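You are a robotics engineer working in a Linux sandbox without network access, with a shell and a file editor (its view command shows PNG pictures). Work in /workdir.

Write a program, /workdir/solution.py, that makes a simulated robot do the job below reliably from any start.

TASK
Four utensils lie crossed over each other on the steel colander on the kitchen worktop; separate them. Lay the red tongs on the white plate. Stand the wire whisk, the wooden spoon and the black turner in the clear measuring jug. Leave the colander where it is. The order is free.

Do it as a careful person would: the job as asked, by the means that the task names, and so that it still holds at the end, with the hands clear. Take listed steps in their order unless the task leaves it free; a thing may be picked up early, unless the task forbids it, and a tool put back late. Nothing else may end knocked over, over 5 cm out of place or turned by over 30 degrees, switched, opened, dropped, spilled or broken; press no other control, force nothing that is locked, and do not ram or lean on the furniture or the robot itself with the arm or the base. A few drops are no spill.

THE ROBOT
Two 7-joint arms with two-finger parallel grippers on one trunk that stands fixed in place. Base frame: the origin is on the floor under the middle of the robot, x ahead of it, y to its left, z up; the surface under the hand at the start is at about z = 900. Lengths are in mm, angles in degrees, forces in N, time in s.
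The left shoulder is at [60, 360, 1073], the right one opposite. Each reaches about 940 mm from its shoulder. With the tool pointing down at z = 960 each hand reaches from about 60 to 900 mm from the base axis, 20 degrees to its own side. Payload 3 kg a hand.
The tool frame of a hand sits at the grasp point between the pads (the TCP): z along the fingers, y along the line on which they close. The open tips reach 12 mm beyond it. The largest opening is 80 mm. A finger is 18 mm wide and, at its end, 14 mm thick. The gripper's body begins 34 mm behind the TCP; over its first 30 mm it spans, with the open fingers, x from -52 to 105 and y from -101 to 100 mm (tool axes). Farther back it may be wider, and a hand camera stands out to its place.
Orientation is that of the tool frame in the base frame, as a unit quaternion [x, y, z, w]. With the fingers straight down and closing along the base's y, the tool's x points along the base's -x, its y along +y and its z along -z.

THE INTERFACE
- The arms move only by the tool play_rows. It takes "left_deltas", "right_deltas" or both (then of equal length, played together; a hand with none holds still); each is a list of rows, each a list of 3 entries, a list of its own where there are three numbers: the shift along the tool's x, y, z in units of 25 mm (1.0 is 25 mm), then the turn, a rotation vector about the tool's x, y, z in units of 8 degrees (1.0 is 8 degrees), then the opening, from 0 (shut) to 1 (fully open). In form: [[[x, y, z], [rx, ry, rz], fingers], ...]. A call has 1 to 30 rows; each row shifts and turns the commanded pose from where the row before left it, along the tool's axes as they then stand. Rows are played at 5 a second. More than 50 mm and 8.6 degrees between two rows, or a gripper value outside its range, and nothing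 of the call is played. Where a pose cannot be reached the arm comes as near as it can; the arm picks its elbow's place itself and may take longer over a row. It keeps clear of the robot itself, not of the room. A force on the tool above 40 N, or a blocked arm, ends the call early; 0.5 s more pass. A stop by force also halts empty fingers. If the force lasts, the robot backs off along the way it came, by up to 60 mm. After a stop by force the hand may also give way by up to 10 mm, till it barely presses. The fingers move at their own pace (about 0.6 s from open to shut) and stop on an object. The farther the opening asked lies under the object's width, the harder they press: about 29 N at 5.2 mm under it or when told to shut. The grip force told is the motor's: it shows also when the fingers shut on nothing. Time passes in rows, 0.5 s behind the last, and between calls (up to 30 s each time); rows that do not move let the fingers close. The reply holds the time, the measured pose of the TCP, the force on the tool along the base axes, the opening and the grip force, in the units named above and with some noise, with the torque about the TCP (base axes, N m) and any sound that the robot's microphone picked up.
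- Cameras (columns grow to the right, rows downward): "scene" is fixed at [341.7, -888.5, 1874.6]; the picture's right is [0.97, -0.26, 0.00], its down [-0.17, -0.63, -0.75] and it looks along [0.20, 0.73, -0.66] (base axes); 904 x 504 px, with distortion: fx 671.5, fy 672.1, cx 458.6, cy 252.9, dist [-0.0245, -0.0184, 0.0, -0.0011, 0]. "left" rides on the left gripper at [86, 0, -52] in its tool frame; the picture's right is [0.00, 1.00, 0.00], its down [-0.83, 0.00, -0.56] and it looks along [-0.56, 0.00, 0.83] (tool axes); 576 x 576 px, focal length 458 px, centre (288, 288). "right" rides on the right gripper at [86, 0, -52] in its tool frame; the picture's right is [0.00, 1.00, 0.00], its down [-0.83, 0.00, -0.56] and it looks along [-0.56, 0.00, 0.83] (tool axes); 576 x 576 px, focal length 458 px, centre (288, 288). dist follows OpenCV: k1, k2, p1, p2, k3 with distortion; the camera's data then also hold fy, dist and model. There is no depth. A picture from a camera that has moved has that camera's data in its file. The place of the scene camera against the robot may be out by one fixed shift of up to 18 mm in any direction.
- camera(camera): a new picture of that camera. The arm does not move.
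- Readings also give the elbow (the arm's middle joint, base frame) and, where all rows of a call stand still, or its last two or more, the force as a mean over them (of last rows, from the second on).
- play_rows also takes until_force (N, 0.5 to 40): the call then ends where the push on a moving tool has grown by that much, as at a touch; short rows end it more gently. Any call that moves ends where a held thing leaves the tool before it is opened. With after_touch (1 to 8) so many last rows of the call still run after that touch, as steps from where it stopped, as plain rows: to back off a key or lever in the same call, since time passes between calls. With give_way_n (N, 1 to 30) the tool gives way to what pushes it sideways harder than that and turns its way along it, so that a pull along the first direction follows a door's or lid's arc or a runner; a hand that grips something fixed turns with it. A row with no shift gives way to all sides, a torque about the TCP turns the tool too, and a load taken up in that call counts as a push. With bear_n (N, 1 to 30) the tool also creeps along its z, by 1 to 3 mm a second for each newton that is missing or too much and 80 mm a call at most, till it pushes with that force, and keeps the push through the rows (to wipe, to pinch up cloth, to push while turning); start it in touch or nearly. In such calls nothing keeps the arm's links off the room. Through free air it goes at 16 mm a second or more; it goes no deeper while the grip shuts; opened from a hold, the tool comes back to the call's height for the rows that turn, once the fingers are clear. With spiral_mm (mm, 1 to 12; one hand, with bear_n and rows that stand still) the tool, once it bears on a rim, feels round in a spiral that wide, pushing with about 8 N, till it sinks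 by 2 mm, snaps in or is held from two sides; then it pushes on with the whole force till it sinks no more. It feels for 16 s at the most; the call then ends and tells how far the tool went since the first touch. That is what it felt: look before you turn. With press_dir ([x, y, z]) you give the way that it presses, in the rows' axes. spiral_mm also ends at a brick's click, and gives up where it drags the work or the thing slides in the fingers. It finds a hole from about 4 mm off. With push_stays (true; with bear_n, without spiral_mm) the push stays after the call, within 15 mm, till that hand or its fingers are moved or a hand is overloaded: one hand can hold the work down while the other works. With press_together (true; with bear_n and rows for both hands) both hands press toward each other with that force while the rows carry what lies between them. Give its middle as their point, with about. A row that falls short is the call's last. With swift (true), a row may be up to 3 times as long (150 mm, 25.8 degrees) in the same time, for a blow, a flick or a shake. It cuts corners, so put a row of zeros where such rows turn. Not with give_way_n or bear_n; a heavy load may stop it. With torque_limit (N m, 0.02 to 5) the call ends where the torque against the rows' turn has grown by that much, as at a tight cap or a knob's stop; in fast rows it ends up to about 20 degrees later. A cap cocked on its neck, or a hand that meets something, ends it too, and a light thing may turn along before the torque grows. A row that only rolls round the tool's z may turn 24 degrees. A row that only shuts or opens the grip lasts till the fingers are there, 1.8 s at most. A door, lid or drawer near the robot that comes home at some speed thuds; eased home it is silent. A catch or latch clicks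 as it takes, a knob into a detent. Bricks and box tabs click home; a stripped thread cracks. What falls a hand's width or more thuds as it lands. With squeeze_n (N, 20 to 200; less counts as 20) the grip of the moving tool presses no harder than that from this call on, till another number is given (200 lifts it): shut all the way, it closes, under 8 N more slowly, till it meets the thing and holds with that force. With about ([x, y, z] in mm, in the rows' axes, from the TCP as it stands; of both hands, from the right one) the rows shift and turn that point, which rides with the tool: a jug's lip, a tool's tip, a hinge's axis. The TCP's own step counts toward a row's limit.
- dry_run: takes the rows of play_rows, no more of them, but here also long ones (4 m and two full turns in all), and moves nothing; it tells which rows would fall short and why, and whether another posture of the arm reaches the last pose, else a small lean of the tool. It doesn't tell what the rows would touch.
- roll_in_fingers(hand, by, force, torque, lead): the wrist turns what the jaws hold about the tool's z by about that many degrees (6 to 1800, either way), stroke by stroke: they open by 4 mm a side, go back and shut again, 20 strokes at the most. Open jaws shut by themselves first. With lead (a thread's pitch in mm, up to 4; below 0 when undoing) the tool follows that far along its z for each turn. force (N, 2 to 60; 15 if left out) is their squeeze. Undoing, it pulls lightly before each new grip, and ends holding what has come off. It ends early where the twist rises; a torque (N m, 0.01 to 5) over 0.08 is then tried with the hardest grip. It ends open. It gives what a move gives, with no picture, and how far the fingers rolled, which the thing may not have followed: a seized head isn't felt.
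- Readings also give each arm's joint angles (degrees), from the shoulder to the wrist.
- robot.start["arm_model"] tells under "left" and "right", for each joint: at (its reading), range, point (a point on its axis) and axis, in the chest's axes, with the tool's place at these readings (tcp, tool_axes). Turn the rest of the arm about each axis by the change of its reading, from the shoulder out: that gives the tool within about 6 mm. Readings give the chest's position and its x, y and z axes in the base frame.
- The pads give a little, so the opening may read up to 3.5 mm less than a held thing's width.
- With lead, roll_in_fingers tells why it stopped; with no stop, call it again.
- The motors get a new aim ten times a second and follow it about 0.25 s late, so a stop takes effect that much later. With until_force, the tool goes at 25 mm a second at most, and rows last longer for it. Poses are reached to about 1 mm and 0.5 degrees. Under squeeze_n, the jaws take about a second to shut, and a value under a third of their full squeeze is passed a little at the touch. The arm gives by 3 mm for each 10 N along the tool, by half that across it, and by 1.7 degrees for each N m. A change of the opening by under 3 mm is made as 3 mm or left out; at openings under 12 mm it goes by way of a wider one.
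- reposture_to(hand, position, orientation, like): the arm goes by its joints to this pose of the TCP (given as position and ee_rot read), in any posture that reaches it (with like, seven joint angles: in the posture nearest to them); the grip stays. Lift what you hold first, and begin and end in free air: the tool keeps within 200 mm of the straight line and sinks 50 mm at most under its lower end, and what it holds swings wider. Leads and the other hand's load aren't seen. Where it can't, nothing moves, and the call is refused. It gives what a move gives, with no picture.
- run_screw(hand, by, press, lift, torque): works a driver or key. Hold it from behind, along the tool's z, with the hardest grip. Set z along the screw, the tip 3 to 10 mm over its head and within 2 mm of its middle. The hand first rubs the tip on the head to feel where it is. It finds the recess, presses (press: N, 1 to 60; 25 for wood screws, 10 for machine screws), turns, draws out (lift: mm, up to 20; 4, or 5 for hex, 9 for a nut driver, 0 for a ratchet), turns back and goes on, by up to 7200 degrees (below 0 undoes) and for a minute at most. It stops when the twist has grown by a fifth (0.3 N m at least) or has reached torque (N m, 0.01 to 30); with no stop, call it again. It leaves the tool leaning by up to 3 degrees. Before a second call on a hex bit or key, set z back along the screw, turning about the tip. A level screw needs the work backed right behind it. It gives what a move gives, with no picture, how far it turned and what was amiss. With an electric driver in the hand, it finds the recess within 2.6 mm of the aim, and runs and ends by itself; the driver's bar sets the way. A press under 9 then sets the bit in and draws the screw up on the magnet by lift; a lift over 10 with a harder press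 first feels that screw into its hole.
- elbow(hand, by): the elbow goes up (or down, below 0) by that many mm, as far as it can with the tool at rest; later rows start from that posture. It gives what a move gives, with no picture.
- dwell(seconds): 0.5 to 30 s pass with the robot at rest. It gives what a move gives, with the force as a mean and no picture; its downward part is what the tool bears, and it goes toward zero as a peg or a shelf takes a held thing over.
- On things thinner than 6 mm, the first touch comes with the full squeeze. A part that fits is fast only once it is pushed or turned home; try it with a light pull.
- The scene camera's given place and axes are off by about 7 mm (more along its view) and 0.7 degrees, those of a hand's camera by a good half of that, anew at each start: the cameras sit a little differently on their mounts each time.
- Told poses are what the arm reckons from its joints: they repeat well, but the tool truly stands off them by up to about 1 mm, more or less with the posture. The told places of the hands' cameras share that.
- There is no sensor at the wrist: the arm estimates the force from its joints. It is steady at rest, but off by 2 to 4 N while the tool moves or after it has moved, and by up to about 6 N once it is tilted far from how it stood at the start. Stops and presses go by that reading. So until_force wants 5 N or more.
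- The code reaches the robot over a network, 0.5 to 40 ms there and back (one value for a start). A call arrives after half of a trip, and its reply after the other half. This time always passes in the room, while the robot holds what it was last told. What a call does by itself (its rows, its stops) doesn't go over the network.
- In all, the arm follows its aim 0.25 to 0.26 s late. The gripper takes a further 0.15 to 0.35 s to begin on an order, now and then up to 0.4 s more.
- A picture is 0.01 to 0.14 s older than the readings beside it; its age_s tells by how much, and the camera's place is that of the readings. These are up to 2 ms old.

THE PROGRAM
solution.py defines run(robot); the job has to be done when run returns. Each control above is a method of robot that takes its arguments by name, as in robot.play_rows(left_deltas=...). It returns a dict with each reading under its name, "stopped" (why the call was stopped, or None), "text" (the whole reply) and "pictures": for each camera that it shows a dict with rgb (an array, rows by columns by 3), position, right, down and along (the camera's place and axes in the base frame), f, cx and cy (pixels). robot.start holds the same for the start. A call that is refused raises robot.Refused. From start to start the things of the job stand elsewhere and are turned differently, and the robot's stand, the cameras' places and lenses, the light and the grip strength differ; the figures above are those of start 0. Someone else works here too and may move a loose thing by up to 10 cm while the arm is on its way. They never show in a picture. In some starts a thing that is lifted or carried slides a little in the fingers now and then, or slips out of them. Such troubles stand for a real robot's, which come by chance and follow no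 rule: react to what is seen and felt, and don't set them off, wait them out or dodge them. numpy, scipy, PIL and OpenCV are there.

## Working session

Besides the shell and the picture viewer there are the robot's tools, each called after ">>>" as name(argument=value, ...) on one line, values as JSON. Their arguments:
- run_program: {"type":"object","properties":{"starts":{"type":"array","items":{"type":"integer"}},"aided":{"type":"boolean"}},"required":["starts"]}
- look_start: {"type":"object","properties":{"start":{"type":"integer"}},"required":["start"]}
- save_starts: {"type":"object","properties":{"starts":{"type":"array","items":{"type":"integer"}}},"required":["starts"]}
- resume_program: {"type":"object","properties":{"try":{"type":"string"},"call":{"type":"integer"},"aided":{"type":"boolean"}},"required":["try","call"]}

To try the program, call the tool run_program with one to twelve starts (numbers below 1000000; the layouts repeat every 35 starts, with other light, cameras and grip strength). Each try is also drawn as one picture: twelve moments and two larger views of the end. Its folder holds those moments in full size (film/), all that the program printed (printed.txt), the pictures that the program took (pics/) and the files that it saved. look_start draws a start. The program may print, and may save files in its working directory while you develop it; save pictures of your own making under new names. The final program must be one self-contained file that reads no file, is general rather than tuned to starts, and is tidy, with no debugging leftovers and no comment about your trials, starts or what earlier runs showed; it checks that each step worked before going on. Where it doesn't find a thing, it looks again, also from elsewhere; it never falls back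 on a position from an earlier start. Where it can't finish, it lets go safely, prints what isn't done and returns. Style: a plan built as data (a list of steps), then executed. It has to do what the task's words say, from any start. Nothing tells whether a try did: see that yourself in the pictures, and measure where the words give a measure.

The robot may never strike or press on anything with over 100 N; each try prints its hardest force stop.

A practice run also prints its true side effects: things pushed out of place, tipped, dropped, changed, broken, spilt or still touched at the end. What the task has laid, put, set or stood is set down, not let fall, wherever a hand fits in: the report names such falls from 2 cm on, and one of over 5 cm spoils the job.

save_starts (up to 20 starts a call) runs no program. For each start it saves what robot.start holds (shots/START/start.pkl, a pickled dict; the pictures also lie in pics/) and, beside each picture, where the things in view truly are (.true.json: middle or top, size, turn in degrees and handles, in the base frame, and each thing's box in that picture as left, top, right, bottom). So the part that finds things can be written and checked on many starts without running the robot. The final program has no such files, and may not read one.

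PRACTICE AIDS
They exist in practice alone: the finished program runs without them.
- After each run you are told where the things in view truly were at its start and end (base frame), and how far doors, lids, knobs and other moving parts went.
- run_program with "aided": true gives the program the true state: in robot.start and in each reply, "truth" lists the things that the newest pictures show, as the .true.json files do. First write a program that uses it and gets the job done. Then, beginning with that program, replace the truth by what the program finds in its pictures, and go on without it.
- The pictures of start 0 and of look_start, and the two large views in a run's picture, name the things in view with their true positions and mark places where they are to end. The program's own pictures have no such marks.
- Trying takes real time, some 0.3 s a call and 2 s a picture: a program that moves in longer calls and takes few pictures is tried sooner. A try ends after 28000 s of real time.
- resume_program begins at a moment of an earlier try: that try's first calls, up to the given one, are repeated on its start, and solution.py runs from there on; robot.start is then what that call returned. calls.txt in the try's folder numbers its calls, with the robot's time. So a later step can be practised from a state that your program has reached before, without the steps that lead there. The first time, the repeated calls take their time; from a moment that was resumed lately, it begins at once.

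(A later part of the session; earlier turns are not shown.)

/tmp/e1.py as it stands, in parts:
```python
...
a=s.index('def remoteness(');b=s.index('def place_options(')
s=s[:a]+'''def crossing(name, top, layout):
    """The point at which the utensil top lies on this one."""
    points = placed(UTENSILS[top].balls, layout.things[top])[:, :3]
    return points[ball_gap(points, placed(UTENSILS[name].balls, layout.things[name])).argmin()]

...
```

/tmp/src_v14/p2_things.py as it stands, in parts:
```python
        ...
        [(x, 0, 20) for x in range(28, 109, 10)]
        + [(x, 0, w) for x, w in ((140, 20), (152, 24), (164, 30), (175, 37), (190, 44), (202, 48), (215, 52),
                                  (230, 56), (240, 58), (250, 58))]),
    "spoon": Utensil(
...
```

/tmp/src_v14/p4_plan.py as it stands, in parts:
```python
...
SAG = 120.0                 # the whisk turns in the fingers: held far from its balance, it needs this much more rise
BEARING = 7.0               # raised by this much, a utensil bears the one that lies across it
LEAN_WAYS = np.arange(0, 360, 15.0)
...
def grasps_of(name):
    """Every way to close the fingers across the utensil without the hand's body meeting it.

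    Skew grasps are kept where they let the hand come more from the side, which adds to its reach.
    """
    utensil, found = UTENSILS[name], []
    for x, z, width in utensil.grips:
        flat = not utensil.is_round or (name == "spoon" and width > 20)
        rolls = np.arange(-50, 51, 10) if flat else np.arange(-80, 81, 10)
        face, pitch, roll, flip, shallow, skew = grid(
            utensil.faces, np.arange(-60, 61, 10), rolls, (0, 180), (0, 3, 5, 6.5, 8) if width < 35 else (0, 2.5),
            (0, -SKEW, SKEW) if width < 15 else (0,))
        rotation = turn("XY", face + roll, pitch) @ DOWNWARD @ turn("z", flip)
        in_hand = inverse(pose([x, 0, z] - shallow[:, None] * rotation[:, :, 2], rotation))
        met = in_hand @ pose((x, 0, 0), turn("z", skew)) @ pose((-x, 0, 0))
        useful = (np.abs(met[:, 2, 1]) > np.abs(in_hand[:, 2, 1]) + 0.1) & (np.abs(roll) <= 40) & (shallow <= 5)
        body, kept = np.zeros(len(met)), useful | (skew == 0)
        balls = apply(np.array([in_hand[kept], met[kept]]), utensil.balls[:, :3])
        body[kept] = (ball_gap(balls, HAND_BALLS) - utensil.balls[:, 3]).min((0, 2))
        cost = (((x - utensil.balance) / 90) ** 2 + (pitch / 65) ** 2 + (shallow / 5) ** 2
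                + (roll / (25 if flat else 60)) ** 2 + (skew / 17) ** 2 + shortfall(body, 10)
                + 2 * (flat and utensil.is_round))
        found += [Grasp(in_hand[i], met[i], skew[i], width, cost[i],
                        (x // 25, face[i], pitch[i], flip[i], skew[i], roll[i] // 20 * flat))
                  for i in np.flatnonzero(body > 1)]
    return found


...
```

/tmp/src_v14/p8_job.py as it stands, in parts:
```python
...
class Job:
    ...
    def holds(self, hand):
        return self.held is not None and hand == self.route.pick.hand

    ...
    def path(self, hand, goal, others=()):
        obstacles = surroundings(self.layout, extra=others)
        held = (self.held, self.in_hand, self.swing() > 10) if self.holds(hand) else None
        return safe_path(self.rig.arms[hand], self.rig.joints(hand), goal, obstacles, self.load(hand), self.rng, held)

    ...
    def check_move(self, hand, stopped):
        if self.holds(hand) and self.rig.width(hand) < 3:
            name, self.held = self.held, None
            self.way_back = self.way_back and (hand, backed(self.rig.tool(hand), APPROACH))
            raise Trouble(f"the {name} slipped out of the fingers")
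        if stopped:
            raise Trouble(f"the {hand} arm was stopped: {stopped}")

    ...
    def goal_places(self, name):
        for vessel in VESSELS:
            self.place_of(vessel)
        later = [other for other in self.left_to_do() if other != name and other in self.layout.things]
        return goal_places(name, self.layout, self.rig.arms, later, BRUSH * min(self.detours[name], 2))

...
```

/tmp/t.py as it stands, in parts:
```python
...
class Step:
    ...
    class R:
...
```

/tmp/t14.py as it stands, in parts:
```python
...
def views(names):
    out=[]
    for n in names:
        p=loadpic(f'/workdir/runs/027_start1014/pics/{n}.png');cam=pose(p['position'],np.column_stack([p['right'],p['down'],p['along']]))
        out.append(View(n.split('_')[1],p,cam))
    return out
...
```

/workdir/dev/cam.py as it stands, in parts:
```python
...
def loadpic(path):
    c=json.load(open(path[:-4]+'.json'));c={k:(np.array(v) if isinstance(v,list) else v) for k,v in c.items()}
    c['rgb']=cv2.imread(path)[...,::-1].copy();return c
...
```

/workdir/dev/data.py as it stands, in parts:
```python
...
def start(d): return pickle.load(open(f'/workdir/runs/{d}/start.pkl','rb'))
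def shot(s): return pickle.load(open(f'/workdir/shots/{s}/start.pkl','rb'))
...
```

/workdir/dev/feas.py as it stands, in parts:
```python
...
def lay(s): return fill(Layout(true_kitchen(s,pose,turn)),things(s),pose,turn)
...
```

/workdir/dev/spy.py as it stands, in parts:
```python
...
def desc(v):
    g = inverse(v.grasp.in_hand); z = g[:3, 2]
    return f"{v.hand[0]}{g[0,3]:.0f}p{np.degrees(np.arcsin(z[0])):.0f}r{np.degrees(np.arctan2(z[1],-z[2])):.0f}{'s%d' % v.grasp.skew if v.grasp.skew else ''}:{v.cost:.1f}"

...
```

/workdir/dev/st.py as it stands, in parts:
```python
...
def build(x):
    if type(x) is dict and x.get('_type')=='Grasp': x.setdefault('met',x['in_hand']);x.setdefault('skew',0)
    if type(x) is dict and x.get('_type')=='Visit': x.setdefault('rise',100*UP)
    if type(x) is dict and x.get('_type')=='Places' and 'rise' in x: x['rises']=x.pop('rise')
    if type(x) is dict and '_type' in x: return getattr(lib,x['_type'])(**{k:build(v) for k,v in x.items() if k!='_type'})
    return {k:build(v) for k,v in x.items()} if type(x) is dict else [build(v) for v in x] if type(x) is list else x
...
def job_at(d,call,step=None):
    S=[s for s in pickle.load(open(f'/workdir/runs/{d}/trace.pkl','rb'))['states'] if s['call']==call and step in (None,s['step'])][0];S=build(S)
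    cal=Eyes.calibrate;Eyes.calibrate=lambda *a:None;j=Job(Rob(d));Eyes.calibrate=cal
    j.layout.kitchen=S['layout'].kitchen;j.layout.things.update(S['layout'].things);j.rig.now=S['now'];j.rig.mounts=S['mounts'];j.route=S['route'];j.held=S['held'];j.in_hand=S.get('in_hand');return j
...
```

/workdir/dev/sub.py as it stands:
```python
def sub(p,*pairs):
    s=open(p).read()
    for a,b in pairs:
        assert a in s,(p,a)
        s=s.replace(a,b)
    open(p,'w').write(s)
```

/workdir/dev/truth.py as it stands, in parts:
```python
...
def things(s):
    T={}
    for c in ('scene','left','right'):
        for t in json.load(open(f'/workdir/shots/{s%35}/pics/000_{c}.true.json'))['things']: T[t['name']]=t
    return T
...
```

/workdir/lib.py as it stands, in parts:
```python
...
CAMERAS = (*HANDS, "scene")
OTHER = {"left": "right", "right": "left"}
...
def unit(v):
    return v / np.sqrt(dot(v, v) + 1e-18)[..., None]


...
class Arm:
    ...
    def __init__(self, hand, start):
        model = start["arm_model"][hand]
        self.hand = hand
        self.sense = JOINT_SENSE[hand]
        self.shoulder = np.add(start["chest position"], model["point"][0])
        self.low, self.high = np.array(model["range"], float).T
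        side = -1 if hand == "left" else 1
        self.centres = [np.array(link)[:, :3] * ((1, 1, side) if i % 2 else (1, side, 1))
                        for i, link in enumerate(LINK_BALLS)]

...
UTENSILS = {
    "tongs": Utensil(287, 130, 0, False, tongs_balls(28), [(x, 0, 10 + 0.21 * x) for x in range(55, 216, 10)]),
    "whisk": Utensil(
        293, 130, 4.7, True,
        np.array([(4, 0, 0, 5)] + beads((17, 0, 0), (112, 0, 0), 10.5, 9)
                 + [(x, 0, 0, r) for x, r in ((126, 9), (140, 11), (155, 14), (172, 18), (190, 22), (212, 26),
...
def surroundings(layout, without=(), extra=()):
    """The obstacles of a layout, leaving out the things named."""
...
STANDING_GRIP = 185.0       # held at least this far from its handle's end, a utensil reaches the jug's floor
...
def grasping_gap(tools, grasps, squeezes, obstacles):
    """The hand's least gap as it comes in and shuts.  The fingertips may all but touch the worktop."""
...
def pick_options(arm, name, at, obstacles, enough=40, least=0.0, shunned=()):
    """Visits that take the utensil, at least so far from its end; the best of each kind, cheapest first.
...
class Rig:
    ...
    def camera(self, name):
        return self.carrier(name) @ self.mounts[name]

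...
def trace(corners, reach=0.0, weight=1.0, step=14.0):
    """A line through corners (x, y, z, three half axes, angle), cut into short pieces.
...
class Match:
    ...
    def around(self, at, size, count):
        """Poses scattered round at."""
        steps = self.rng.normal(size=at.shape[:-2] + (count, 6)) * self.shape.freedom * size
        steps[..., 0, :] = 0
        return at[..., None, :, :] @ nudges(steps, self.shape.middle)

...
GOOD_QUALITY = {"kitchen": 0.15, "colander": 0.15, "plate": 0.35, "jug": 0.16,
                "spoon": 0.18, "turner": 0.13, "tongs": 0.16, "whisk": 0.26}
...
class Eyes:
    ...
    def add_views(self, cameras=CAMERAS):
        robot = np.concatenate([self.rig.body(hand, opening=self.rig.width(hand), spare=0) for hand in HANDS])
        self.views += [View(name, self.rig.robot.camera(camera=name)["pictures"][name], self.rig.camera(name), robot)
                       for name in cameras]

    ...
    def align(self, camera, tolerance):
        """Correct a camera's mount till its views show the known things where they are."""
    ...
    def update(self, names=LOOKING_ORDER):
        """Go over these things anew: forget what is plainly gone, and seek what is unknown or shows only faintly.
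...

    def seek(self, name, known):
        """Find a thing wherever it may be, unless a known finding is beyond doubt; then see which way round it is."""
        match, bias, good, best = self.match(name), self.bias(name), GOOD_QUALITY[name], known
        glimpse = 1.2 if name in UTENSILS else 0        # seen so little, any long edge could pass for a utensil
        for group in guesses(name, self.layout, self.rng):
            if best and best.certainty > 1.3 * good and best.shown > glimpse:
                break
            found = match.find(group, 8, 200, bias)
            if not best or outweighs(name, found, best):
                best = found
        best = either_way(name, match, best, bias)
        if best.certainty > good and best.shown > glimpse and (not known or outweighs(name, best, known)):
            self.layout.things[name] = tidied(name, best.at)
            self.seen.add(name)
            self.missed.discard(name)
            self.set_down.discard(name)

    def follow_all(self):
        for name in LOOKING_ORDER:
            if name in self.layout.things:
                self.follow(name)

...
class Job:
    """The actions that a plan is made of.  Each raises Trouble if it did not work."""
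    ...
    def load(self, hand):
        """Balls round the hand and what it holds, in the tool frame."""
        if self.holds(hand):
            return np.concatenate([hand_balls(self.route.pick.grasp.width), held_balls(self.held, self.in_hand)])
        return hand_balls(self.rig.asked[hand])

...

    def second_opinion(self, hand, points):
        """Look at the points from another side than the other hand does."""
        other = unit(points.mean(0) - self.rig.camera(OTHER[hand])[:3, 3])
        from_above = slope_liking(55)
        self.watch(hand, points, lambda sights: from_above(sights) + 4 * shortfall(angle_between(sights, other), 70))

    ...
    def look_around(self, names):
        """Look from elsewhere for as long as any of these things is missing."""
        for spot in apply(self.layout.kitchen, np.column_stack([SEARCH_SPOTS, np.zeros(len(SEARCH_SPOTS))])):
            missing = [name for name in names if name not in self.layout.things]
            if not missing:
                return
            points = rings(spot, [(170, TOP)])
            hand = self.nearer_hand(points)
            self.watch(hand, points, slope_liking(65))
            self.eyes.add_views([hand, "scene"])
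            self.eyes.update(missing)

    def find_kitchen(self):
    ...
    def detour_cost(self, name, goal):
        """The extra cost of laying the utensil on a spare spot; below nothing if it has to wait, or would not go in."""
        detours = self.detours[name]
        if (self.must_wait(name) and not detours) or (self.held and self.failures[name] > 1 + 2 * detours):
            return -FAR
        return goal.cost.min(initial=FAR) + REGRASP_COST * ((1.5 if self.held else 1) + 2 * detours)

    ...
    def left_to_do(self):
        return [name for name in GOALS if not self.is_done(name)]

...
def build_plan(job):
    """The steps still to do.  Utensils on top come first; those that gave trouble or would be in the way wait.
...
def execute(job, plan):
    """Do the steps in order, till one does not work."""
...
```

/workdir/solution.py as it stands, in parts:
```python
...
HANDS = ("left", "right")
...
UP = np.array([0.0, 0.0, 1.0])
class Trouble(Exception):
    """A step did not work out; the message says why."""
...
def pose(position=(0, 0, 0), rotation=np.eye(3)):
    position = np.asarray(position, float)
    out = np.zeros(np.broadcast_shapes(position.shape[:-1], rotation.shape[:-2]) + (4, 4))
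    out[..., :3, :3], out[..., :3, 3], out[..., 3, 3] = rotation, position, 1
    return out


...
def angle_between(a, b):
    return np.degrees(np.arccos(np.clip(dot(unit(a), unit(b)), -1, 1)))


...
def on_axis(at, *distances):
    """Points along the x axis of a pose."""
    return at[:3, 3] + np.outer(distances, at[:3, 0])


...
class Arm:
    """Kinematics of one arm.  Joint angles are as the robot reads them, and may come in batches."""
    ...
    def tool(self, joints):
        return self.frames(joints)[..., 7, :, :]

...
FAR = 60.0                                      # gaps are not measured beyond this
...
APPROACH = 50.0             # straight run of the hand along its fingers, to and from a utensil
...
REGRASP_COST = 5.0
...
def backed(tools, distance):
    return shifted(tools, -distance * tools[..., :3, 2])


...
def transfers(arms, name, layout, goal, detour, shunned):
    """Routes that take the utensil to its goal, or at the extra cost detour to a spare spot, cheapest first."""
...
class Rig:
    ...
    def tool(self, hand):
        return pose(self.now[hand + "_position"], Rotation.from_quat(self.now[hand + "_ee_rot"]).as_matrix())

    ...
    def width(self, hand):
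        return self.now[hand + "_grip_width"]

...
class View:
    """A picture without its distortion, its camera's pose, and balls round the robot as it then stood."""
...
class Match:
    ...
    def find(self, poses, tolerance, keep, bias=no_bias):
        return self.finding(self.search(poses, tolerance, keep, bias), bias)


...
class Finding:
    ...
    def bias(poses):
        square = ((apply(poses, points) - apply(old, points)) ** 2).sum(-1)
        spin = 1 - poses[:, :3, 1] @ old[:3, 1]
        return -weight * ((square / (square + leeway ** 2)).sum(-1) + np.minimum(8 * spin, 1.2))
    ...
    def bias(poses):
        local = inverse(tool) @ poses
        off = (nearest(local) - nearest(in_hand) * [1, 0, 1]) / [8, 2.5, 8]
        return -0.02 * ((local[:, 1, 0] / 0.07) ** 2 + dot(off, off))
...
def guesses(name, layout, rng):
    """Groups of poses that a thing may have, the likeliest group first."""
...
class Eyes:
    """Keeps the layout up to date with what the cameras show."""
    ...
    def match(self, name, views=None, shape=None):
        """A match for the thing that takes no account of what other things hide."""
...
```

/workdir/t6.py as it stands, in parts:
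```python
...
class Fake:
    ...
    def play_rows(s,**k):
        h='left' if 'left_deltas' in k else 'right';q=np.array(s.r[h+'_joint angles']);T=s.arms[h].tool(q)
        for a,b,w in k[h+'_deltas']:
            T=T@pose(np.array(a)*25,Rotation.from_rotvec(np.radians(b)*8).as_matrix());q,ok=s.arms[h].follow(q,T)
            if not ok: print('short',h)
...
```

>>> resume_program(try="036_start2132", call=93, aided=true)

```text
start 2132: the program ran to its end; ended at 235 s after 20 calls; force stops 0; side effects: whisk is still touched; picture: runs/039_start2132/film.png
truly, at the start (base frame, mm): tongs middle [735.0, -35.0, 1048.0], turned -90.0 degrees; dinner plate middle [680.0, 195.0, 912.0], turned -90.0 degrees; whisk middle [849.0, -37.0, 1044.0], turned -79.0 degrees; measuring jug middle [688.0, -231.0, 972.0], turned 177.0 degrees; wooden spoon middle [760.0, -90.0, 1032.0], turned 0.0 degrees; turner middle [761.0, -1.0, 1032.0], turned 0.0 degrees; colander middle [760.0, -40.0, 962.0], turned 0.0 degrees; microwave timer dial middle [794.0, -139.0, 1500.0], turned to 0.0 degrees (shut 0.0, open 300.0); microwave door middle [822.0, 86.0, 1542.0], turned to 0.0 degrees (shut 0.0, open 100.0)
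truly, at the end (base frame, mm): tongs middle [683.0, 179.0, 939.0], turned -131.0 degrees; dinner plate middle [680.0, 195.0, 912.0], turned -90.0 degrees; whisk middle [782.0, -151.0, 1185.0], turned -126.0 degrees; measuring jug middle [688.0, -231.0, 972.0], turned 177.0 degrees; wooden spoon middle [760.0, -90.0, 1032.0], turned 0.0 degrees; turner middle [761.0, -5.0, 1032.0], turned -2.0 degrees; colander middle [760.0, -40.0, 962.0], turned 0.0 degrees; microwave timer dial middle [794.0, -139.0, 1500.0], turned to 0.0 degrees (shut 0.0, open 300.0); microwave door middle [822.0, 86.0, 1542.0], turned to 0.0 degrees (shut 0.0, open 100.0)
truly, parts that move: microwave timer dial turns from 0 (shut) to 300 (open) degrees: 0 at the start, 0 to 0 on the way, 0 at the end; microwave door turns from 0 (shut) to 100 (open) degrees: 0 at the start, 0 to 0 on the way, 0 at the end; fridge door turns from 0 (shut) to 82 (open) degrees: 0 at the start, 0 to 0 on the way, 0 at the end; front left hob knob turns from 0 (shut) to 240 (open) degrees: 0 at the start, 0 to 0 on the way, 0 at the end; back left hob knob turns from 0 (shut) to 240 (open) degrees: 0 at the start, 0 to 0 on the way, 0 at the end; oven function knob turns from 0 (shut) to 120 (open) degrees: 0 at the start, 0 to 0 on the way, 0 at the end; top kitchen drawer slides from 0 (shut) to 410 (open) mm: 0 at the start, 0 to 0 on the way, 0 at the end; middle kitchen drawer slides from 0 (shut) to 410 (open) mm: 0 at the start, 0 to 0 on the way, 0 at the end
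226.1 49.0 21.1 a 28 x 255 [-3. 17. -0.] [781.0, -150.0, 1185.0] 138 [728.3, -228.4, 1241.4] [ 13. -53. -83.] None
227.2 49.0 19.7 a 28 x 255 [-3. 17. -0.] [781.0, -150.0, 1185.0] 138 [728.3, -228.4, 1241.4] [ 13. -53. -83.] None
228.2 49.0 20.6 a 28 x 255 [-3. 17.  0.] [781.0, -150.0, 1185.0] 138 [728.3, -228.3, 1241.4] [ 13. -53. -83.] None
229.2 49.0 21.1 a 28 x 255 [-3. 17. -0.] [781.0, -150.0, 1185.0] 138 [728.3, -228.4, 1241.4] [ 13. -53. -83.] None
230.3 49.0 20.8 a 28 x 255 [-2. 15.  0.] [782.0, -150.0, 1185.0] 138 [728.3, -228.4, 1241.4] [ 13. -53. -83.] None
231.3 49.0 20.7 a 28 x 255 [-1. 14.  1.] [782.0, -151.0, 1185.0] 138 [728.3, -228.3, 1241.4] [ 13. -53. -83.] None
232.3 49.0 20.9 a 28 x 255 [-1. 14.  1.] [782.0, -151.0, 1185.0] 138 [728.3, -228.4, 1241.4] [ 13. -53. -83.] None
233.4 49.0 20.6 a 28 x 255 [-1. 14.  1.] [782.0, -151.0, 1185.0] 138 [728.3, -228.4, 1241.4] [ 13. -53. -83.] None
234.4 49.0 21.2 a 28 x 255 [-1. 14.  1.] [782.0, -151.0, 1185.0] 138 [728.3, -228.4, 1241.4] [ 13. -53. -83.] None
235.4 49.0 20.6 a 28 x 255 [-2. 14.  0.] [782.0, -151.0, 1185.0] 138 [728.3, -228.4, 1241.4] [ 13. -53. -83.] None
```

```bash
cd /workdir && cp /tmp/solution_v14.py solution.py; cat runs/039_start2132/printed.txt; cat dev/feas.py dev/first.py; cat dev/data.py dev/cam.py | head -60
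```

```text
226.1 49.0 21.1 a 28 x 255 [-3. 17. -0.] [781.0, -150.0, 1185.0] 138 [728.3, -228.4, 1241.4] [ 13. -53. -83.] None
227.2 49.0 19.7 a 28 x 255 [-3. 17. -0.] [781.0, -150.0, 1185.0] 138 [728.3, -228.4, 1241.4] [ 13. -53. -83.] None
228.2 49.0 20.6 a 28 x 255 [-3. 17.  0.] [781.0, -150.0, 1185.0] 138 [728.3, -228.3, 1241.4] [ 13. -53. -83.] None
229.2 49.0 21.1 a 28 x 255 [-3. 17. -0.] [781.0, -150.0, 1185.0] 138 [728.3, -228.4, 1241.4] [ 13. -53. -83.] None
230.3 49.0 20.8 a 28 x 255 [-2. 15.  0.] [782.0, -150.0, 1185.0] 138 [728.3, -228.4, 1241.4] [ 13. -53. -83.] None
231.3 49.0 20.7 a 28 x 255 [-1. 14.  1.] [782.0, -151.0, 1185.0] 138 [728.3, -228.3, 1241.4] [ 13. -53. -83.] None
232.3 49.0 20.9 a 28 x 255 [-1. 14.  1.] [782.0, -151.0, 1185.0] 138 [728.3, -228.4, 1241.4] [ 13. -53. -83.] None
233.4 49.0 20.6 a 28 x 255 [-1. 14.  1.] [782.0, -151.0, 1185.0] 138 [728.3, -228.4, 1241.4] [ 13. -53. -83.] None
234.4 49.0 21.2 a 28 x 255 [-1. 14.  1.] [782.0, -151.0, 1185.0] 138 [728.3, -228.4, 1241.4] [ 13. -53. -83.] None
235.4 49.0 20.6 a 28 x 255 [-2. 14.  0.] [782.0, -151.0, 1185.0] 138 [728.3, -228.4, 1241.4] [ 13. -53. -83.] None
# feas.py starts... : offline routes for whole layouts from the truth
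import sys,time;sys.path.insert(0,'/workdir/dev')
from st import *
from truth import things,true_kitchen,fill
def lay(s): return fill(Layout(true_kitchen(s,pose,turn)),things(s),pose,turn)
if __name__=='__main__':
  for s in map(int,sys.argv[1:]):
    L=lay(s);arms={h:Arm(h,shot(s)) for h in HANDS};row=[];t=time.time();left=['tongs','whisk','spoon','turner']
    if len(L.things)<7: print(s,'incomplete',list(L.things));continue
    for n in list(left):
        left.remove(n);G=goal_places(n,L,arms,left);R=transfers(arms,n,L,G,G.cost.min(initial=FAR)+REGRASP_COST,())
        if G.bars: row.append(f'{n} BARS {G.bars}')
        if not R: row.append(n[:2]+' NONE');del L.things[n];continue
        r=R[0];row.append(f"{n[:2]} {desc(r.pick)}t{angle_between(r.pick.tool[:3,2],-UP):.0f}>{r.places.where[:2]}{r.place.cost:.1f}"+(f"/{np.hypot(*r.place.rise[:2]):.0f}" if r.places.where=='jug' else ''))
        if r.places.where=='jug': L.things[n]=settled(n,L.things['jug'],lean_way(L.things['jug'],r.place.at))
        else: del L.things[n]
    print(s,*row,f'{time.time()-t:.0f}s',sep=' | ',flush=True)
# first.py start [run] : offline find_vessels on the first pictures
import sys,time;sys.path.insert(0,'/workdir/dev')
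from feas import *
from cam import loadpic
class Still:
    class Refused(Exception): pass
    def __init__(s,st,run=None): s.start=shot(st);s.run=run
    def camera(s,camera):
        if s.run: return {'pictures':{camera:loadpic(glob.glob(f'/workdir/runs/{s.run}/pics/00[123]_{camera}.png')[0])}}
        return s.start
def first(s,run=None):
    j=Job(Still(s,run));j.eyes.renew_views();j.eyes.find_kitchen();j.eyes.update(VESSELS);return j
if __name__=='__main__':
    s=int(sys.argv[1]);j=first(s,sys.argv[2] if len(sys.argv)>2 else None);T=lay(s%35)
    ang=lambda a:np.degrees(np.arctan2(a[1,0],a[0,0])).round(1)
    print('kitchen',j.layout.kitchen[:3,3],ang(j.layout.kitchen),'true',T.kitchen[:3,3],ang(T.kitchen))
    for n in VESSELS:
        a=j.layout.things.get(n);f=a is not None and j.eyes.match(n).finding(a);g=j.eyes.match(n).find(j.eyes.match(n).around(T.things[n],4,500),4,8)
        print(n,None if a is None else (a[:3,3],ang(a),round(f.quality,2),round(f.shown,2),round(f.score,2)),'true',T.things[n][:3,3],ang(T.things[n]),round(g.quality,2),round(g.shown,2),round(g.score,2))
import sys,glob,pickle,json,cv2,numpy as np
sys.path.insert(0,'/workdir');sys.path.insert(0,'/workdir/dev')
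from cam import loadpic
RUNS=sorted(d.split('/')[-1] for d in glob.glob('/workdir/runs/00[67]_*'))
def files(d): return sorted(glob.glob(f'/workdir/runs/{d}/pics/*.png'),key=lambda f:int(f.split('/')[-1].split('_')[0]))
def records(d): return pickle.load(open(f'/workdir/runs/{d}/looks.pkl','rb'))
def start(d): return pickle.load(open(f'/workdir/runs/{d}/start.pkl','rb'))
def shot(s): return pickle.load(open(f'/workdir/shots/{s}/start.pkl','rb'))
def pictures(d,i):
    F=files(d)[3+3*i:6+3*i]
    return {f.split('_')[-1][:-4]:loadpic(f) for f in F}
import json,cv2,numpy as np
def loadpic(path):
    c=json.load(open(path[:-4]+'.json'));c={k:(np.array(v) if isinstance(v,list) else v) for k,v in c.items()}
    c['rgb']=cv2.imread(path)[...,::-1].copy();return c
def proj(c,P):
    d=np.asarray(P,float)-c['position'];z=d@c['along'];x=d@c['right']/z;y=d@c['down']/z
    if 'dist' in c:
        k1,k2,p1,p2,k3=c['dist'];r=x*x+y*y;g=1+k1*r+k2*r*r+k3*r**3
        x,y=x*g+2*p1*x*y+p2*(r+2*x*x),y*g+p1*(r+2*y*y)+2*p2*x*y
    return np.stack([c['cx']+c['f']*x,c['cy']+c.get('fy',c['f'])*y],-1),z
def ray(c,u,v):
    x,y=(u-c['cx'])/c['f'],(v-c['cy'])/c.get('fy',c['f'])
    if 'dist' in c:
        x,y=cv2.undistortPoints(np.array([[[x,y]]],float),np.eye(3),c['dist'])[0,0]
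    d=c['along']+x*c['right']+y*c['down'];return d/np.linalg.norm(d)
def tri(obs):
    A=np.zeros((3,3));b=np.zeros(3)
    for c,u,v in obs:
        d=ray(c,u,v);M=np.eye(3)-np.outer(d,d);A+=M;b+=M@c['position']
    p=np.linalg.solve(A,b);return p.round(1),[np.round(np.linalg.norm(proj(c,p)[0]-[u,v]),1).item() for c,u,v in obs]
def onz(c,u,v,z):
    d=ray(c,u,v);return (c['position']+d*(z-c['position'][2])/d[2]).round(1)
def ortho(c,x0,x1,y0,y1,z,res=1.):
    X,Y=np.meshgrid(np.arange(x1,x0,-res),np.arange(y1,y0,-res),indexing='ij')
    uv,d=proj(c,np.stack([X,Y,np.full_like(X,z)],-1));uv[d<1]=-9
    return cv2.remap(c['rgb'],uv[...,0].astype('f4'),uv[...,1].astype('f4'),cv2.INTER_LINEAR)
```

```bash
cd /workdir && cat > dev/feasw.py <<'EOF'
import sys,time;sys.path.insert(0,'/workdir/dev')
from feas import *
for s in map(int,sys.argv[1:]):
    L=lay(s);arms={h:Arm(h,shot(s)) for h in HANDS};t=time.time()
    if len(L.things)<7: print(s,'incomplete',list(L.things));continue
    del L.things['tongs'];n='whisk'
    G=goal_places(n,L,arms,['spoon','turner']);R=transfers(arms,n,L,G,G.cost.min(initial=FAR)+REGRASP_COST,())
    print(s,G.bars,*[f"{desc(r.pick)}t{angle_between(r.pick.tool[:3,2],-UP):.0f}>{r.places.where[:2]}{r.place.cost:.1f}" for r in R[:1]],f'{time.time()-t:.0f}s',flush=True)
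EOF
python3 - <<'EOF'
import sys;sys.path.insert(0,'/workdir/dev')
from sub import sub
sub('src/p2_things.py',("""        + [(x, 0, w) for x, w in ((140, 20), (152, 24), (164, 30), (175, 37), (190, 44), (202, 48), (215, 52),
                                  (230, 56), (240, 58), (250, 58))]),""",
"""        + [(x, 0, w) for x, w in ((140, 20), (152, 24), (164, 30), (175, 37), (190, 44), (202, 48), (215, 52),
                                  (230, 56), (240, 58))]),      # beyond its widest part, the balloon works loose"""))
sub('src/p8_job.py',("""        if self.holds(hand) and self.rig.width(hand) < 3:
            name, self.held = self.held, None
            self.way_back = self.way_back and (hand, backed(self.rig.tool(hand), APPROACH))
            raise Trouble(f"the {name} slipped out of the fingers")
""","""        if self.held and self.rig.width(holder := self.route.pick.hand) < 3:
            name, self.held = self.held, None
            self.way_back = self.way_back and (holder, backed(self.rig.tool(holder), APPROACH))
            raise Trouble(f"the {name} slipped out of the fingers")
"""))
EOF
python3 build.py && cp /tmp/solution_v14.py solution.py
export OMP_NUM_THREADS=1 OPENBLAS_NUM_THREADS=1
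(python3 dev/feasw.py $(seq 0 34) > /tmp/fw_new.txt 2>&1 &)
cat > dev/glim.py <<'EOF'
import sys,time;sys.path.insert(0,'/workdir/dev')
from feas import *
from cam import loadpic
cv2.setNumThreads(1)
L=lay(32);rng=np.random.default_rng(0)
print({n:a[:3,3] for n,a in L.things.items()},L.kitchen[:3,3])
del L.things['whisk'];del L.things['tongs']
def view(n):
    p=loadpic(f'/workdir/runs/036_start2132/pics/{n}.png');return View(n[4:],p,pose(p['position'],np.column_stack([p['right'],p['down'],p['along']])))
e=Eyes.__new__(Eyes);e.layout=L;e.rng=rng;e.carried={}
for n in sys.argv[1:]:
    e.views=[view(n)];m=e.match('whisk');b=e.bias('whisk');t=time.time()
    F=[m.find(g,8,200,b) for g in guesses('whisk',L,rng)]
    print(n,*[f"c{f.certainty:.2f} q{f.quality:.2f} s{f.shown:.1f} {on_axis(f.at,146)[0].round()}" for f in F if f.certainty>.12],f'{time.time()-t:.0f}s',sep=' | ',flush=True)
EOF
python3 dev/glim.py 149_right 128_right 132_left 138_left 144_right 154_right; cat /tmp/fw_new.txt
```

```text
{'colander': array([760., -40.,   0.]), 'jug': array([ 703. , -231.8,    0. ]), 'plate': array([680., 195.,   0.]), 'tongs': array([ 720. ,  125. , 1053.4]), 'whisk': array([ 829.7,  106.5, 1029.6]), 'spoon': array([ 611.,  -89., 1031.]), 'turner': array([ 597.,    0., 1033.])} [1130.  332.    0.]
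149_right | c0.30 q0.37 s1.0 [ 621. -541.  921.] | c0.15 q0.27 s0.4 [ 814. -208.  977.] | c0.18 q0.18 s1.0 [ 696. -333.  921.] | 8s
128_right | c0.20 q0.32 s0.5 [ 672.   -4. 1059.] | c0.14 q0.14 s1.0 [ 707. -296.  921.] | c0.14 q0.14 s1.0 [ 707. -296.  921.] | 9s
132_left | c0.13 q0.27 s0.5 [ 748.   91. 1034.] | c0.25 q0.36 s1.0 [669. 181. 945.] | c0.25 q0.25 s1.0 [647. 172. 941.] | c0.19 q0.19 s0.9 [ 733.  143. 1005.] | c0.25 q0.25 s1.0 [647. 171. 941.] | 9s
138_left | c0.16 q0.23 s0.7 [799. 194. 935.] | c0.12 q0.12 s0.7 [1105.   29.  931.] | c0.14 q0.19 s1.0 [1105.  168.  942.] | 8s
144_right | c0.13 q0.21 s0.7 [ 857. -115. 1004.] | c0.14 q0.14 s0.7 [ 957. -292.  921.] | c0.15 q0.20 s0.9 [1105.   90.  941.] | 8s
154_right | 8s
0 () l190p0r-20:0.8t22>ju2.3 20s
1 () r162p20r40:5.0t47>sp2.2 12s
2 () r241p-20r0:2.4t14>ju2.0 9s
3 () 7s
```

```bash
cd /workdir && python3 - <<'EOF'
import sys;sys.path.insert(0,'/workdir/dev')
from sub import sub
sub('src/p7_eyes.py',("""    def follow_all(self):
""","""    def glimpse(self, name):
        \"\"\"Where the newest view by itself seems to show a thing that is missing, if anywhere.\"\"\"
        match, bias = self.match(name, self.views[-1:]), self.bias(name)
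        best = max((match.find(group, 8, 200, bias) for group in guesses(name, self.layout, self.rng)),
                   key=lambda found: found.certainty)
        return best.at if best.certainty > 0.8 * GOOD_QUALITY[name] else None

    def follow_all(self):
"""),("""    def seek(self, name, known):
        \"\"\"Find a thing wherever it may be, unless a known finding is beyond doubt; then see which way round it is.\"\"\"
        match, bias, good, best = self.match(name), self.bias(name), GOOD_QUALITY[name], known
        glimpse = 1.2 if name in UTENSILS else 0        # seen so little, any long edge could pass for a utensil
        for group in guesses(name, self.layout, self.rng):
            if best and best.certainty > 1.3 * good and best.shown > glimpse:
""","""    def seek(self, name, known, near=None):
        \"\"\"Find a thing anywhere or near a pose, unless a known finding is beyond doubt; see which way round it is.\"\"\"
        match, bias, good, best = self.match(name), self.bias(name), GOOD_QUALITY[name], known
        enough = 1.2 if name in UTENSILS else 0         # seen any less, a long edge could pass for a utensil
        for group in guesses(name, self.layout, self.rng) if near is None else [match.around(near, 20, 12000)]:
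            if best and best.certainty > 1.3 * good and best.shown > enough:
"""),("""best.certainty > good and best.shown > glimpse and""","""best.certainty > good and best.shown > enough and"""))
sub('src/p8_job.py',("""    def second_opinion(self, hand, points):
        \"\"\"Look at the points from another side than the other hand does.\"\"\"
        other = unit(points.mean(0) - self.rig.camera(OTHER[hand])[:3, 3])
""","""    def second_opinion(self, hand, points, first=None):
        \"\"\"Look at the points from another side than the camera first does, or else that of the other hand.\"\"\"
        other = unit(points.mean(0) - self.rig.camera(first or OTHER[hand])[:3, 3])
"""),("""            self.eyes.add_views([hand, "scene"])
            self.eyes.update(missing)
""","""            self.eyes.add_views(["scene", hand])
            self.eyes.update(missing)
            self.look_closer(hand, [name for name in missing if name in UTENSILS and name not in self.layout.things])

    def look_closer(self, hand, names):
        \"\"\"Look from a second side at whatever seems to be one of these utensils in the hand's newest view.\"\"\"
        for name, at in [(name, self.eyes.glimpse(name)) for name in names]:
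            if at is not None:
                self.second_opinion(hand, on_axis(at, -30, UTENSILS[name].length + 30), first=hand)
                self.eyes.add_views([hand])
                self.eyes.seek(name, None, near=at)
"""))
EOF
mkdir -p /tmp/old && cp /tmp/solution_v14.py /tmp/old/lib.py; sleep 200; cat /tmp/fw_new.txt
```

```text
0 () l190p0r-20:0.8t22>ju2.3 20s
1 () r162p20r40:5.0t47>sp2.2 12s
2 () r241p-20r0:2.4t14>ju2.0 9s
3 () 7s
4 () l240p0r-20:2.0t21>ju2.1 14s
5 () r240p-10r10:2.2t11>ju2.0 11s
6 () r240p-10r-20:2.2t20>ju2.1 14s
7 () r163p10r30:5.1t34>sp1.3 14s
8 () r162p20r40:5.0t47>sp2.1 11s
9 () r230p0r20:1.8t20>ju2.3 16s
10 () r164p0r30:6.5t30>sp1.6 12s
11 () r240p-10r50:4.7t49>ju2.5 16s
12 () l240p10r-20:2.6t25>ju2.4 13s
13 () r164p0r30:6.5t30>sp1.6 11s
14 () r162p20r20:2.6t32>sp1.3 18s
15 () r164p0r30:5.4t30>sp1.6 12s
16 () r162p20r40:4.8t47>sp2.3 12s
17 () r163p10r20:3.1t25>sp1.3 16s
18 () l240p-10r-20:2.2t20>ju2.1 10s
19 () r163p10r30:3.6t34>sp1.7 13s
```

```bash
cd /workdir && export OMP_NUM_THREADS=1 OPENBLAS_NUM_THREADS=1; python3 - <<'EOF' > /tmp/fw_old.txt
import sys,importlib.util,runpy
spec=importlib.util.spec_from_file_location('lib','/tmp/old/lib.py');m=importlib.util.module_from_spec(spec);sys.modules['lib']=m;spec.loader.exec_module(m)
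sys.argv=['x']+'1 3 7 8 10 14 17 19 22 32'.split()
runpy.run_path('dev/feasw.py',run_name='__main__')
EOF
cat /tmp/fw_old.txt; echo; tail -n +21 /tmp/fw_new.txt; grep -n "pick_options" -A 42 src/p4_plan.py | sed -n 30,75p
```

```text
1 () r250p0r30:4.0t30>ju2.1 15s
3 () r251p-30r50:5.5t53>ju2.3 9s
7 () r250p0r30:2.6t31>ju2.1 18s
8 () r251p-20r40:3.5t41>ju2.0 13s
10 () r251p-20r40:3.5t41>ju2.0 14s
14 () r250p0r30:3.3t30>ju2.2 18s
17 () r250p0r30:3.3t30>ju2.0 18s
19 () r250p0r30:3.4t30>ju2.0 16s
22 ('turner',) r251p-30r0:2.5t24>ju2.2 13s
32 () r250p0r30:3.3t30>ju2.2 16s

20 () r239p20r30:5.0t41>ju2.1 13s
21 () r240p-10r-70:5.6t69>ju2.3 13s
22 ('turner',) r240p-10r-60:5.1t60>ju2.1 8s
23 () r162p20r30:5.2t39>sp1.4 15s
24 () r240p-10r0:2.0t4>ju1.9 13s
25 () r240p10r-30:3.2t34>ju2.5 13s
26 () r163p10r20:2.9t25>sp1.3 16s
27 () l28p0r-30:1.6t30>sp5.0 14s
28 () r230p0r40:2.4t41>ju2.4 9s
29 () 6s
30 () 7s
31 () r163p10r20:3.1t25>sp1.3 18s
32 () r162p20r30:5.2t39>sp1.4 16s
199-            if grasp.kind not in best or total < best[grasp.kind].cost:
200-                best[grasp.kind] = Visit(arm.hand, grasp, at, 100 * UP, entry[i], some[index[i]],
201-                                         leaves[index[i]], out[i], total)
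202-        waiting = [i for i in waiting
203-                   if grasps[chosen[i]].kind not in best or cost[i] + 0.3 < best[grasps[chosen[i]].kind].cost]
204-    return sorted(best.values(), key=lambda v: v.cost)
205-
206-
207-def resting(name, poses, height):
208-    """The poses, raised or lowered till the utensil's lowest point is at that height."""
209-    balls = UTENSILS[name].balls
210-    lowest = poses[..., 2, 3] + (poses[..., 2, :3] @ balls[:, :3].T - balls[:, 3]).min(-1)
211-    return shifted(poses, (height - lowest)[..., None] * UP)
212-
--
376:            for visit in pick_options(arm, other, layout.things[other], obstacles, 15, least):
377-                links, tools = arm.balls(np.array([visit.entry, visit.exit]))
378-                body = [np.column_stack([part, LINK_RADII + LINK_SPARE]) for part in links]
379-                body += [placed(hand_balls(50), tool) for tool in (*tools, visit.tool)]
380-                gap = (ball_gap(standing, np.concatenate(body)) - radii).min(1)
381-                options[other].append(visit.cost + extra + 8 * shortfall(np.maximum(gap, -10), 45))
382-    return {other: np.min(costs, 0) for other, costs in options.items()}
383-
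384-
385-def pairings(arms, name, picks, places, obstacles, budget=14):
386-    """Routes from the most promising picks to the places, cheapest first."""
387-    found = []
388-    for count, pick in enumerate(sorted(picks, key=lambda v: v.cost)):
389-        if count >= (budget if found else 4 * budget) or (found and pick.cost + 1 > min(r.cost for r in found)):
390-            break
391-        found += [Route(pick, place, places, pick.cost + place.cost)
392-                  for place in place_options(arms[pick.hand], name, pick.grasp, places, obstacles, pick.exit)[:2]]
393-    return sorted(found, key=lambda route: route.cost)
394-
395-
396-def goal_places(name, layout, arms, later, brush=0.0):
397-    """The places at the utensil's goal.  In the jug it is to lean clear of the later work, give or take a little."""
398-    if name == "tongs":
399-        return plate_places(layout)
400-    outward = (layout.things["jug"][:3, 3] - (arms["left"].shoulder + arms["right"].shoulder) / 2) * [1, 1, 0]
401-    toward_robot = np.maximum(angle_between(heading(LEAN_WAYS), outward) - 60, 0)
402-    hindrance = any(other != "tongs" for other in later) * (toward_robot / 60) ** 2
403-    costs = later_costs(name, layout, arms, later)
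404-    for cost in costs.values():
405-        mean = np.mean([np.roll(cost, step) for step in range(-2, 3)], 0)
406-        hindrance += mean - mean.min()
```

```bash
cd /workdir && export OMP_NUM_THREADS=1 OPENBLAS_NUM_THREADS=1; cat > dev/x5.py <<'EOF'
import sys,time;sys.path.insert(0,'/workdir/dev')
from feas import *
for s in map(int,sys.argv[1:]):
    L=lay(s);arms={h:Arm(h,shot(s)) for h in HANDS};del L.things['tongs'];n='whisk'
    print(s,on_axis(L.things[n],0,146,293).round())
    ob=surroundings(L,(n,))
    P=[v for a in arms.values() for v in pick_options(a,n,L.things[n],ob,40,STANDING_GRIP)]
    print([desc(v)+'/%.1f/g%.0f'%(v.grasp.cost,grasping_gap(v.tool[None],[v.grasp],False,ob)[0]) for v in sorted(P,key=lambda v:v.cost)[:14]])
EOF
python3 dev/x5.py 17 8 29 30 3; grep -B3 -A1 "approach whisk" runs/033_start1023/log.txt | cut -c1-200;  grep -A1 "choose_route whisk" runs/033_start*/log.txt | grep route\  | grep -v choose | cut -c1-100; tail -2 /tmp/fw_new.txt; sed -n 1,30p dev/truth.py
```

```text
17 [[ 830.   56. 1030.]
 [ 857.  -86. 1044.]
 [ 885. -230. 1059.]]
['r241p-20r20:13.7/2.5/g4', 'r241p-20r20:13.7/2.5/g4']
8 [[ 880.   56. 1030.]
 [ 907.  -86. 1044.]
 [ 935. -230. 1059.]]
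[]
29 [[ 945.   19. 1030.]
 [ 992. -118. 1044.]
 [1040. -257. 1059.]]
[]
30 [[ 926.   18. 1029.]
 [ 966. -121. 1043.]
 [1007. -262. 1058.]]
[]
3 [[ 954.   15. 1030.]
 [ 961. -130. 1044.]
 [ 969. -277. 1058.]]
[]
    E11 fol v3 t3 co e0,-0 q54/0.5|pl e1,0 q67/1.6|ju e3,4 q38/0.4|sp e1,2 q75/0.6|tu e4,6 q63/0.9|to e4,6 q35/1.9|wh e5,29 q53/0.9
#57 t112 choose_route whisk
  route r215p0r30:1.9 jug 1.8 cpu 19 [ 14. -25. 160.]
#57 t112 approach whisk
    E12 fol v3 t3 co e0,-0 q59/0.7|pl e1,0 q85/0.4|ju e3,4 q46/0.5|sp e2,2 q72/0.8|tu e2,4 q69/1.4|to e3,6 q41/0.8|wh e5,29 q54/1.5
runs/033_start1023/log.txt-  route r215p0r30:1.9 jug 1.8 cpu 19 [ 14. -25. 160.]
runs/033_start1025/log.txt-  route r250p0r30:2.6 jug 1.9 cpu 23 [ -7. -28. 160.]
runs/033_start1026/log.txt-  route r240p-10r50:2.7 jug 2.4 cpu 24 [ 14. -25. 160.]
runs/033_start1029/log.txt-  route r215p0r30:1.5 jug 1.9 cpu 26 [ 14. -25. 160.]
runs/033_start1029/log.txt-  route r240p0r30:2.2 jug 2.0 cpu 22 [ 20. -20. 160.]
runs/033_start1030/log.txt-  route r230p0r30:2.6 jug 1.9 cpu 21 [  7. -28. 160.]
runs/033_start1031/log.txt-  route r215p0r30:1.9 jug 1.9 cpu 22 [  7. -28. 160.]
runs/033_start1035/log.txt-  route r240p10r30:2.3 jug 2.2 cpu 23 [ -7. -28. 160.]
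runs/033_start1048/log.txt-  route r215p-10r40:5.8 jug 1.9 cpu 23 [ 14. -25. 160.]
32 () r162p20r30:5.2t39>sp1.4 16s
33 () l140p-10r30:0.6t30>sp1.5 19s
import json,pickle,numpy as np
NAMES={'tongs':'tongs','whisk':'whisk','wooden spoon':'spoon','turner':'turner'}
def things(s):
    T={}
    for c in ('scene','left','right'):
        for t in json.load(open(f'/workdir/shots/{s%35}/pics/000_{c}.true.json'))['things']: T[t['name']]=t
    return T
OFF={1:(150,-100),13:(150,-100),28:(100,-100),31:(100,-100),32:(100,-50)}
def true_kitchen(s,pose,turn):
    T=things(s);s%=35
    if s==18: 
        R=turn('z',45);return pose(np.array([591,642,0])+R@[1030-722,382-136,0],R)
    if s in OFF: return pose((1030+OFF[s][0],382+OFF[s][1],0))
    for n,r in {'microwave door':(722,136),'hood light switch':(725,-280),'microwave power dial':(694,-89),'microwave timer dial':(694,-89)}.items():
        if n in T: return pose((1030+T[n]['centre'][0]-r[0],382+T[n]['centre'][1]-r[1],0))
def true_utensil(t,pose,turn):
    n=NAMES[t['name']];c=np.array(t['centre']);h=np.array(t['handles'][0])
    if n=='tongs':
        R=turn('ZY',t['yaw'],1.5);return pose(h-R[:,0]*129,R)
    x=c-h+[0,0,{'whisk':0,'spoon':-1,'turner':1}[n]];x/=np.linalg.norm(x)
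    if n=='whisk' and abs(x[2])<0.5: x=turn('ZY',t['yaw'],-np.degrees(np.arcsin(x[2])))[:,0]
    y=np.cross([0,0,1],x);y/=np.linalg.norm(y);R=np.column_stack([x,y,np.cross(x,y)])
    return pose(h-x*{'whisk':65,'spoon':90,'turner':58}[n],R)
def fill(L,T,pose,turn):
    if 'colander' in T: L.things['colander']=pose(T['colander']['centre'][:2]+[0],turn('z',T['colander']['yaw']))
    if 'measuring jug' in T:
        R=turn('z',T['measuring jug']['yaw']);L.things['jug']=pose(np.array(T['measuring jug']['centre'][:2]+[0])-15*R[:,0],R)
    if 'dinner plate' in T: L.things['plate']=pose(T['dinner plate']['centre'][:2]+[0])
    for k,n in NAMES.items():
        if k in T: L.things[n]=true_utensil(T[k],pose,turn)
```

```bash
cd /workdir && export OMP_NUM_THREADS=1 OPENBLAS_NUM_THREADS=1; cat > dev/x6.py <<'EOF'
import sys,time;sys.path.insert(0,'/workdir/dev')
from st import *
def one(d):
    T=pickle.load(open(f'/workdir/runs/{d}/trace.pkl','rb'))['states'];out=[]
    for i,s in enumerate(T):
        if s['step']=='choose_route' and s['args']==('whisk',) and 'whisk' in s['layout']['things'] and s['layout']['things']['whisk'][2,3]>1000:
            old=desc(build(T[i+1]['route']).pick) if T[i+1]['step']=='approach' else 'none'
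            if old!='none' and int(old[1:4].strip('p'))<245: continue
            j=job_at(d,s['call'],'choose_route');n='whisk';G=j.goal_places(n);R=transfers(j.rig.arms,n,j.layout,G,j.detour_cost(n,G),())
            out.append(f"{d} L{int(d.split('start')[1])%35} {on_axis(j.layout.things[n],146)[0].round()} old {old} new {G.bars} "+' '.join(f"{desc(r.pick)}t{angle_between(r.pick.tool[:3,2],-UP):.0f}>{r.places.where[:2]}{r.place.cost:.1f}" for r in R[:1]))
    return out
if __name__=='__main__':
    from multiprocessing import Pool
    D=[f.split('/')[3] for f in sorted(glob.glob('/workdir/runs/*/trace.pkl')) if int(f.split('/')[3][:3])>=16]
    with Pool(2) as p:
        for r in p.imap(one,D):
            for l in r: print(l,flush=True)
EOF
timeout 280 python3 dev/x6.py 2>&1 | tail -40
```

```text
016_start58 L23 [ 852.  -43. 1052.] old r250p0r30:2.5 new () r230p-10r30:2.8t30>ju2.0
020_start134 L29 [ 987. -123. 1052.] old none new () 
020_start205 L30 [ 955. -126. 1056.] old none new () r140p0r50:7.1t51>sp1.4
020_start73 L3 [ 951. -136. 1055.] old r250p0r40:2.9 new () r215p0r40:6.0t41>ju2.0
022_start1002 L22 [ 885. -103. 1051.] old l251p-30r20:2.7 new ('turner',) r241p-20r30:4.0t32>ju2.2
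022_start92 L22 [ 881. -103. 1052.] old l251p-30r20:2.7 new ('turner',) r241p-20r-50:3.1t50>ju2.1
025_start1002 L22 [ 883. -104. 1052.] old l251p-30r20:2.7 new ('turner',) r241p-20r-50:5.1t50>ju2.0
025_start22 L22 [ 886. -103. 1053.] old l251p-30r20:2.7 new ('turner',) r241p-20r-50:5.1t50>ju2.0
025_start38 L3 [ 948. -137. 1057.] old r250p0r40:2.9 new () r230p10r40:5.4t44>ju2.0
025_start57 L22 [ 884. -104. 1050.] old l251p-30r20:2.7 new ('turner',) r241p-20r-50:3.1t50>ju2.1
025_start64 L29 [ 984. -127. 1056.] old none new () 
025_start65 L30 [ 957. -128. 1055.] old none new () r140p0r50:6.0t51>sp1.4
025_start92 L22 [ 882. -104. 1052.] old l251p-30r20:2.7 new ('turner',) r241p-20r-50:3.1t49>ju2.1
026_start1002 L22 [ 885. -103. 1051.] old none new ('turner',) r241p-20r-50:5.1t50>ju1.9
026_start22 L22 [ 886. -103. 1052.] old none new ('turner',) r241p-20r-50:3.1t50>ju2.1
026_start57 L22 [ 884. -103. 1049.] old none new ('turner',) r241p-20r-50:3.1t50>ju2.1
026_start64 L29 [ 987. -124. 1054.] old none new () 
026_start92 L22 [ 883. -104. 1052.] old none new ('turner',) r241p-20r-50:3.1t49>ju2.0
033_start1025 L10 [ 902.  -91. 1052.] old r250p0r30:2.6 new () r230p-10r30:2.8t30>ju1.9
```

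```bash
cd /workdir && python3 - <<'EOF'
import sys;sys.path.insert(0,'/workdir/dev')
from sub import sub
sub('src/p4_plan.py',("""                + 2 * (flat and utensil.is_round))
""","""                + 2 * (flat and utensil.is_round) + 0.8 * (name == "whisk" and x > BALLOON))
"""),("""BEARING = 7.0 ""","""BALLOON = 235.0             # where the whisk is widest; pads that slide past this lose their hold
BEARING = 7.0 """))
sub('src/p2_things.py',("""(230, 56), (240, 58))]),      # beyond its widest part, the balloon works loose""","""(230, 56), (240, 58))]),"""))
import pickle,numpy as np
s=pickle.load(open('shots/32/start.pkl','rb'))
am={h:{k:np.asarray(v).tolist() for k,v in m.items()} for h,m in s['arm_model'].items() if h in('left','right')}
open('dev/shim.py','w').write(f'''
import time
class Shim:
    def __init__(s, robot):
        s._r, s.Refused = robot, robot.Refused
        now = robot.play_rows(right_deltas=[[[0, 0, 0], [0, 0, 0], 1]] * 4)
        s.start = {{"arm_model": {am}, **robot.start, **now, "pictures": {{c: robot.camera(camera=c)["pictures"][c] for c in CAMERAS}}}}
    def __getattr__(s, name): return getattr(s._r, name)
def true_kitchen(self):
    self.layout.kitchen = pose((1130, 332, 0))
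    for tolerance in (16, 8, 4): self.eyes.align("scene", tolerance)
Job.find_kitchen = true_kitchen
_g, _s, _e = Eyes.glimpse, Eyes.seek, execute
def glimpse(self, name):
    at = _g(self, name); print("glimpse", name, at is not None and on_axis(at, 146).round(), round(time.process_time())); return at
def seek(self, name, known, near=None):
    _s(self, name, known, near)
    if near is not None: print(" closer", name in self.layout.things and on_axis(self.layout.things[name], 146).round())
Eyes.glimpse, Eyes.seek = glimpse, seek
def run(robot):
    job = Job(Shim(robot))
    for _ in range(6):
        plan = [s for s in build_plan(job) if s.name in (None, "whisk")]
        if not plan: break
        print([s.action for s in plan]); execute(job, plan)
        if job.route: print(job.route.pick.hand, job.route.pick.grasp.along, job.route.places.where)
    print(job.left_to_do())
''')
EOF
python3 build.py dev/shim.py; cat build.py
```

```text
import glob,sys
def source(upto='p9'):
    return ''.join(open(f).read() for f in sorted(glob.glob('/workdir/src/p*.py')) if f.split('/')[-1][:2]<=upto)
if __name__=='__main__':
    s=source()
    for extra in sys.argv[1:]: s+='\n\n'+open(extra).read()
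    open('/workdir/solution.py','w').write(s.rstrip()+'\n'); open('/workdir/lib.py','w').write(source())
```

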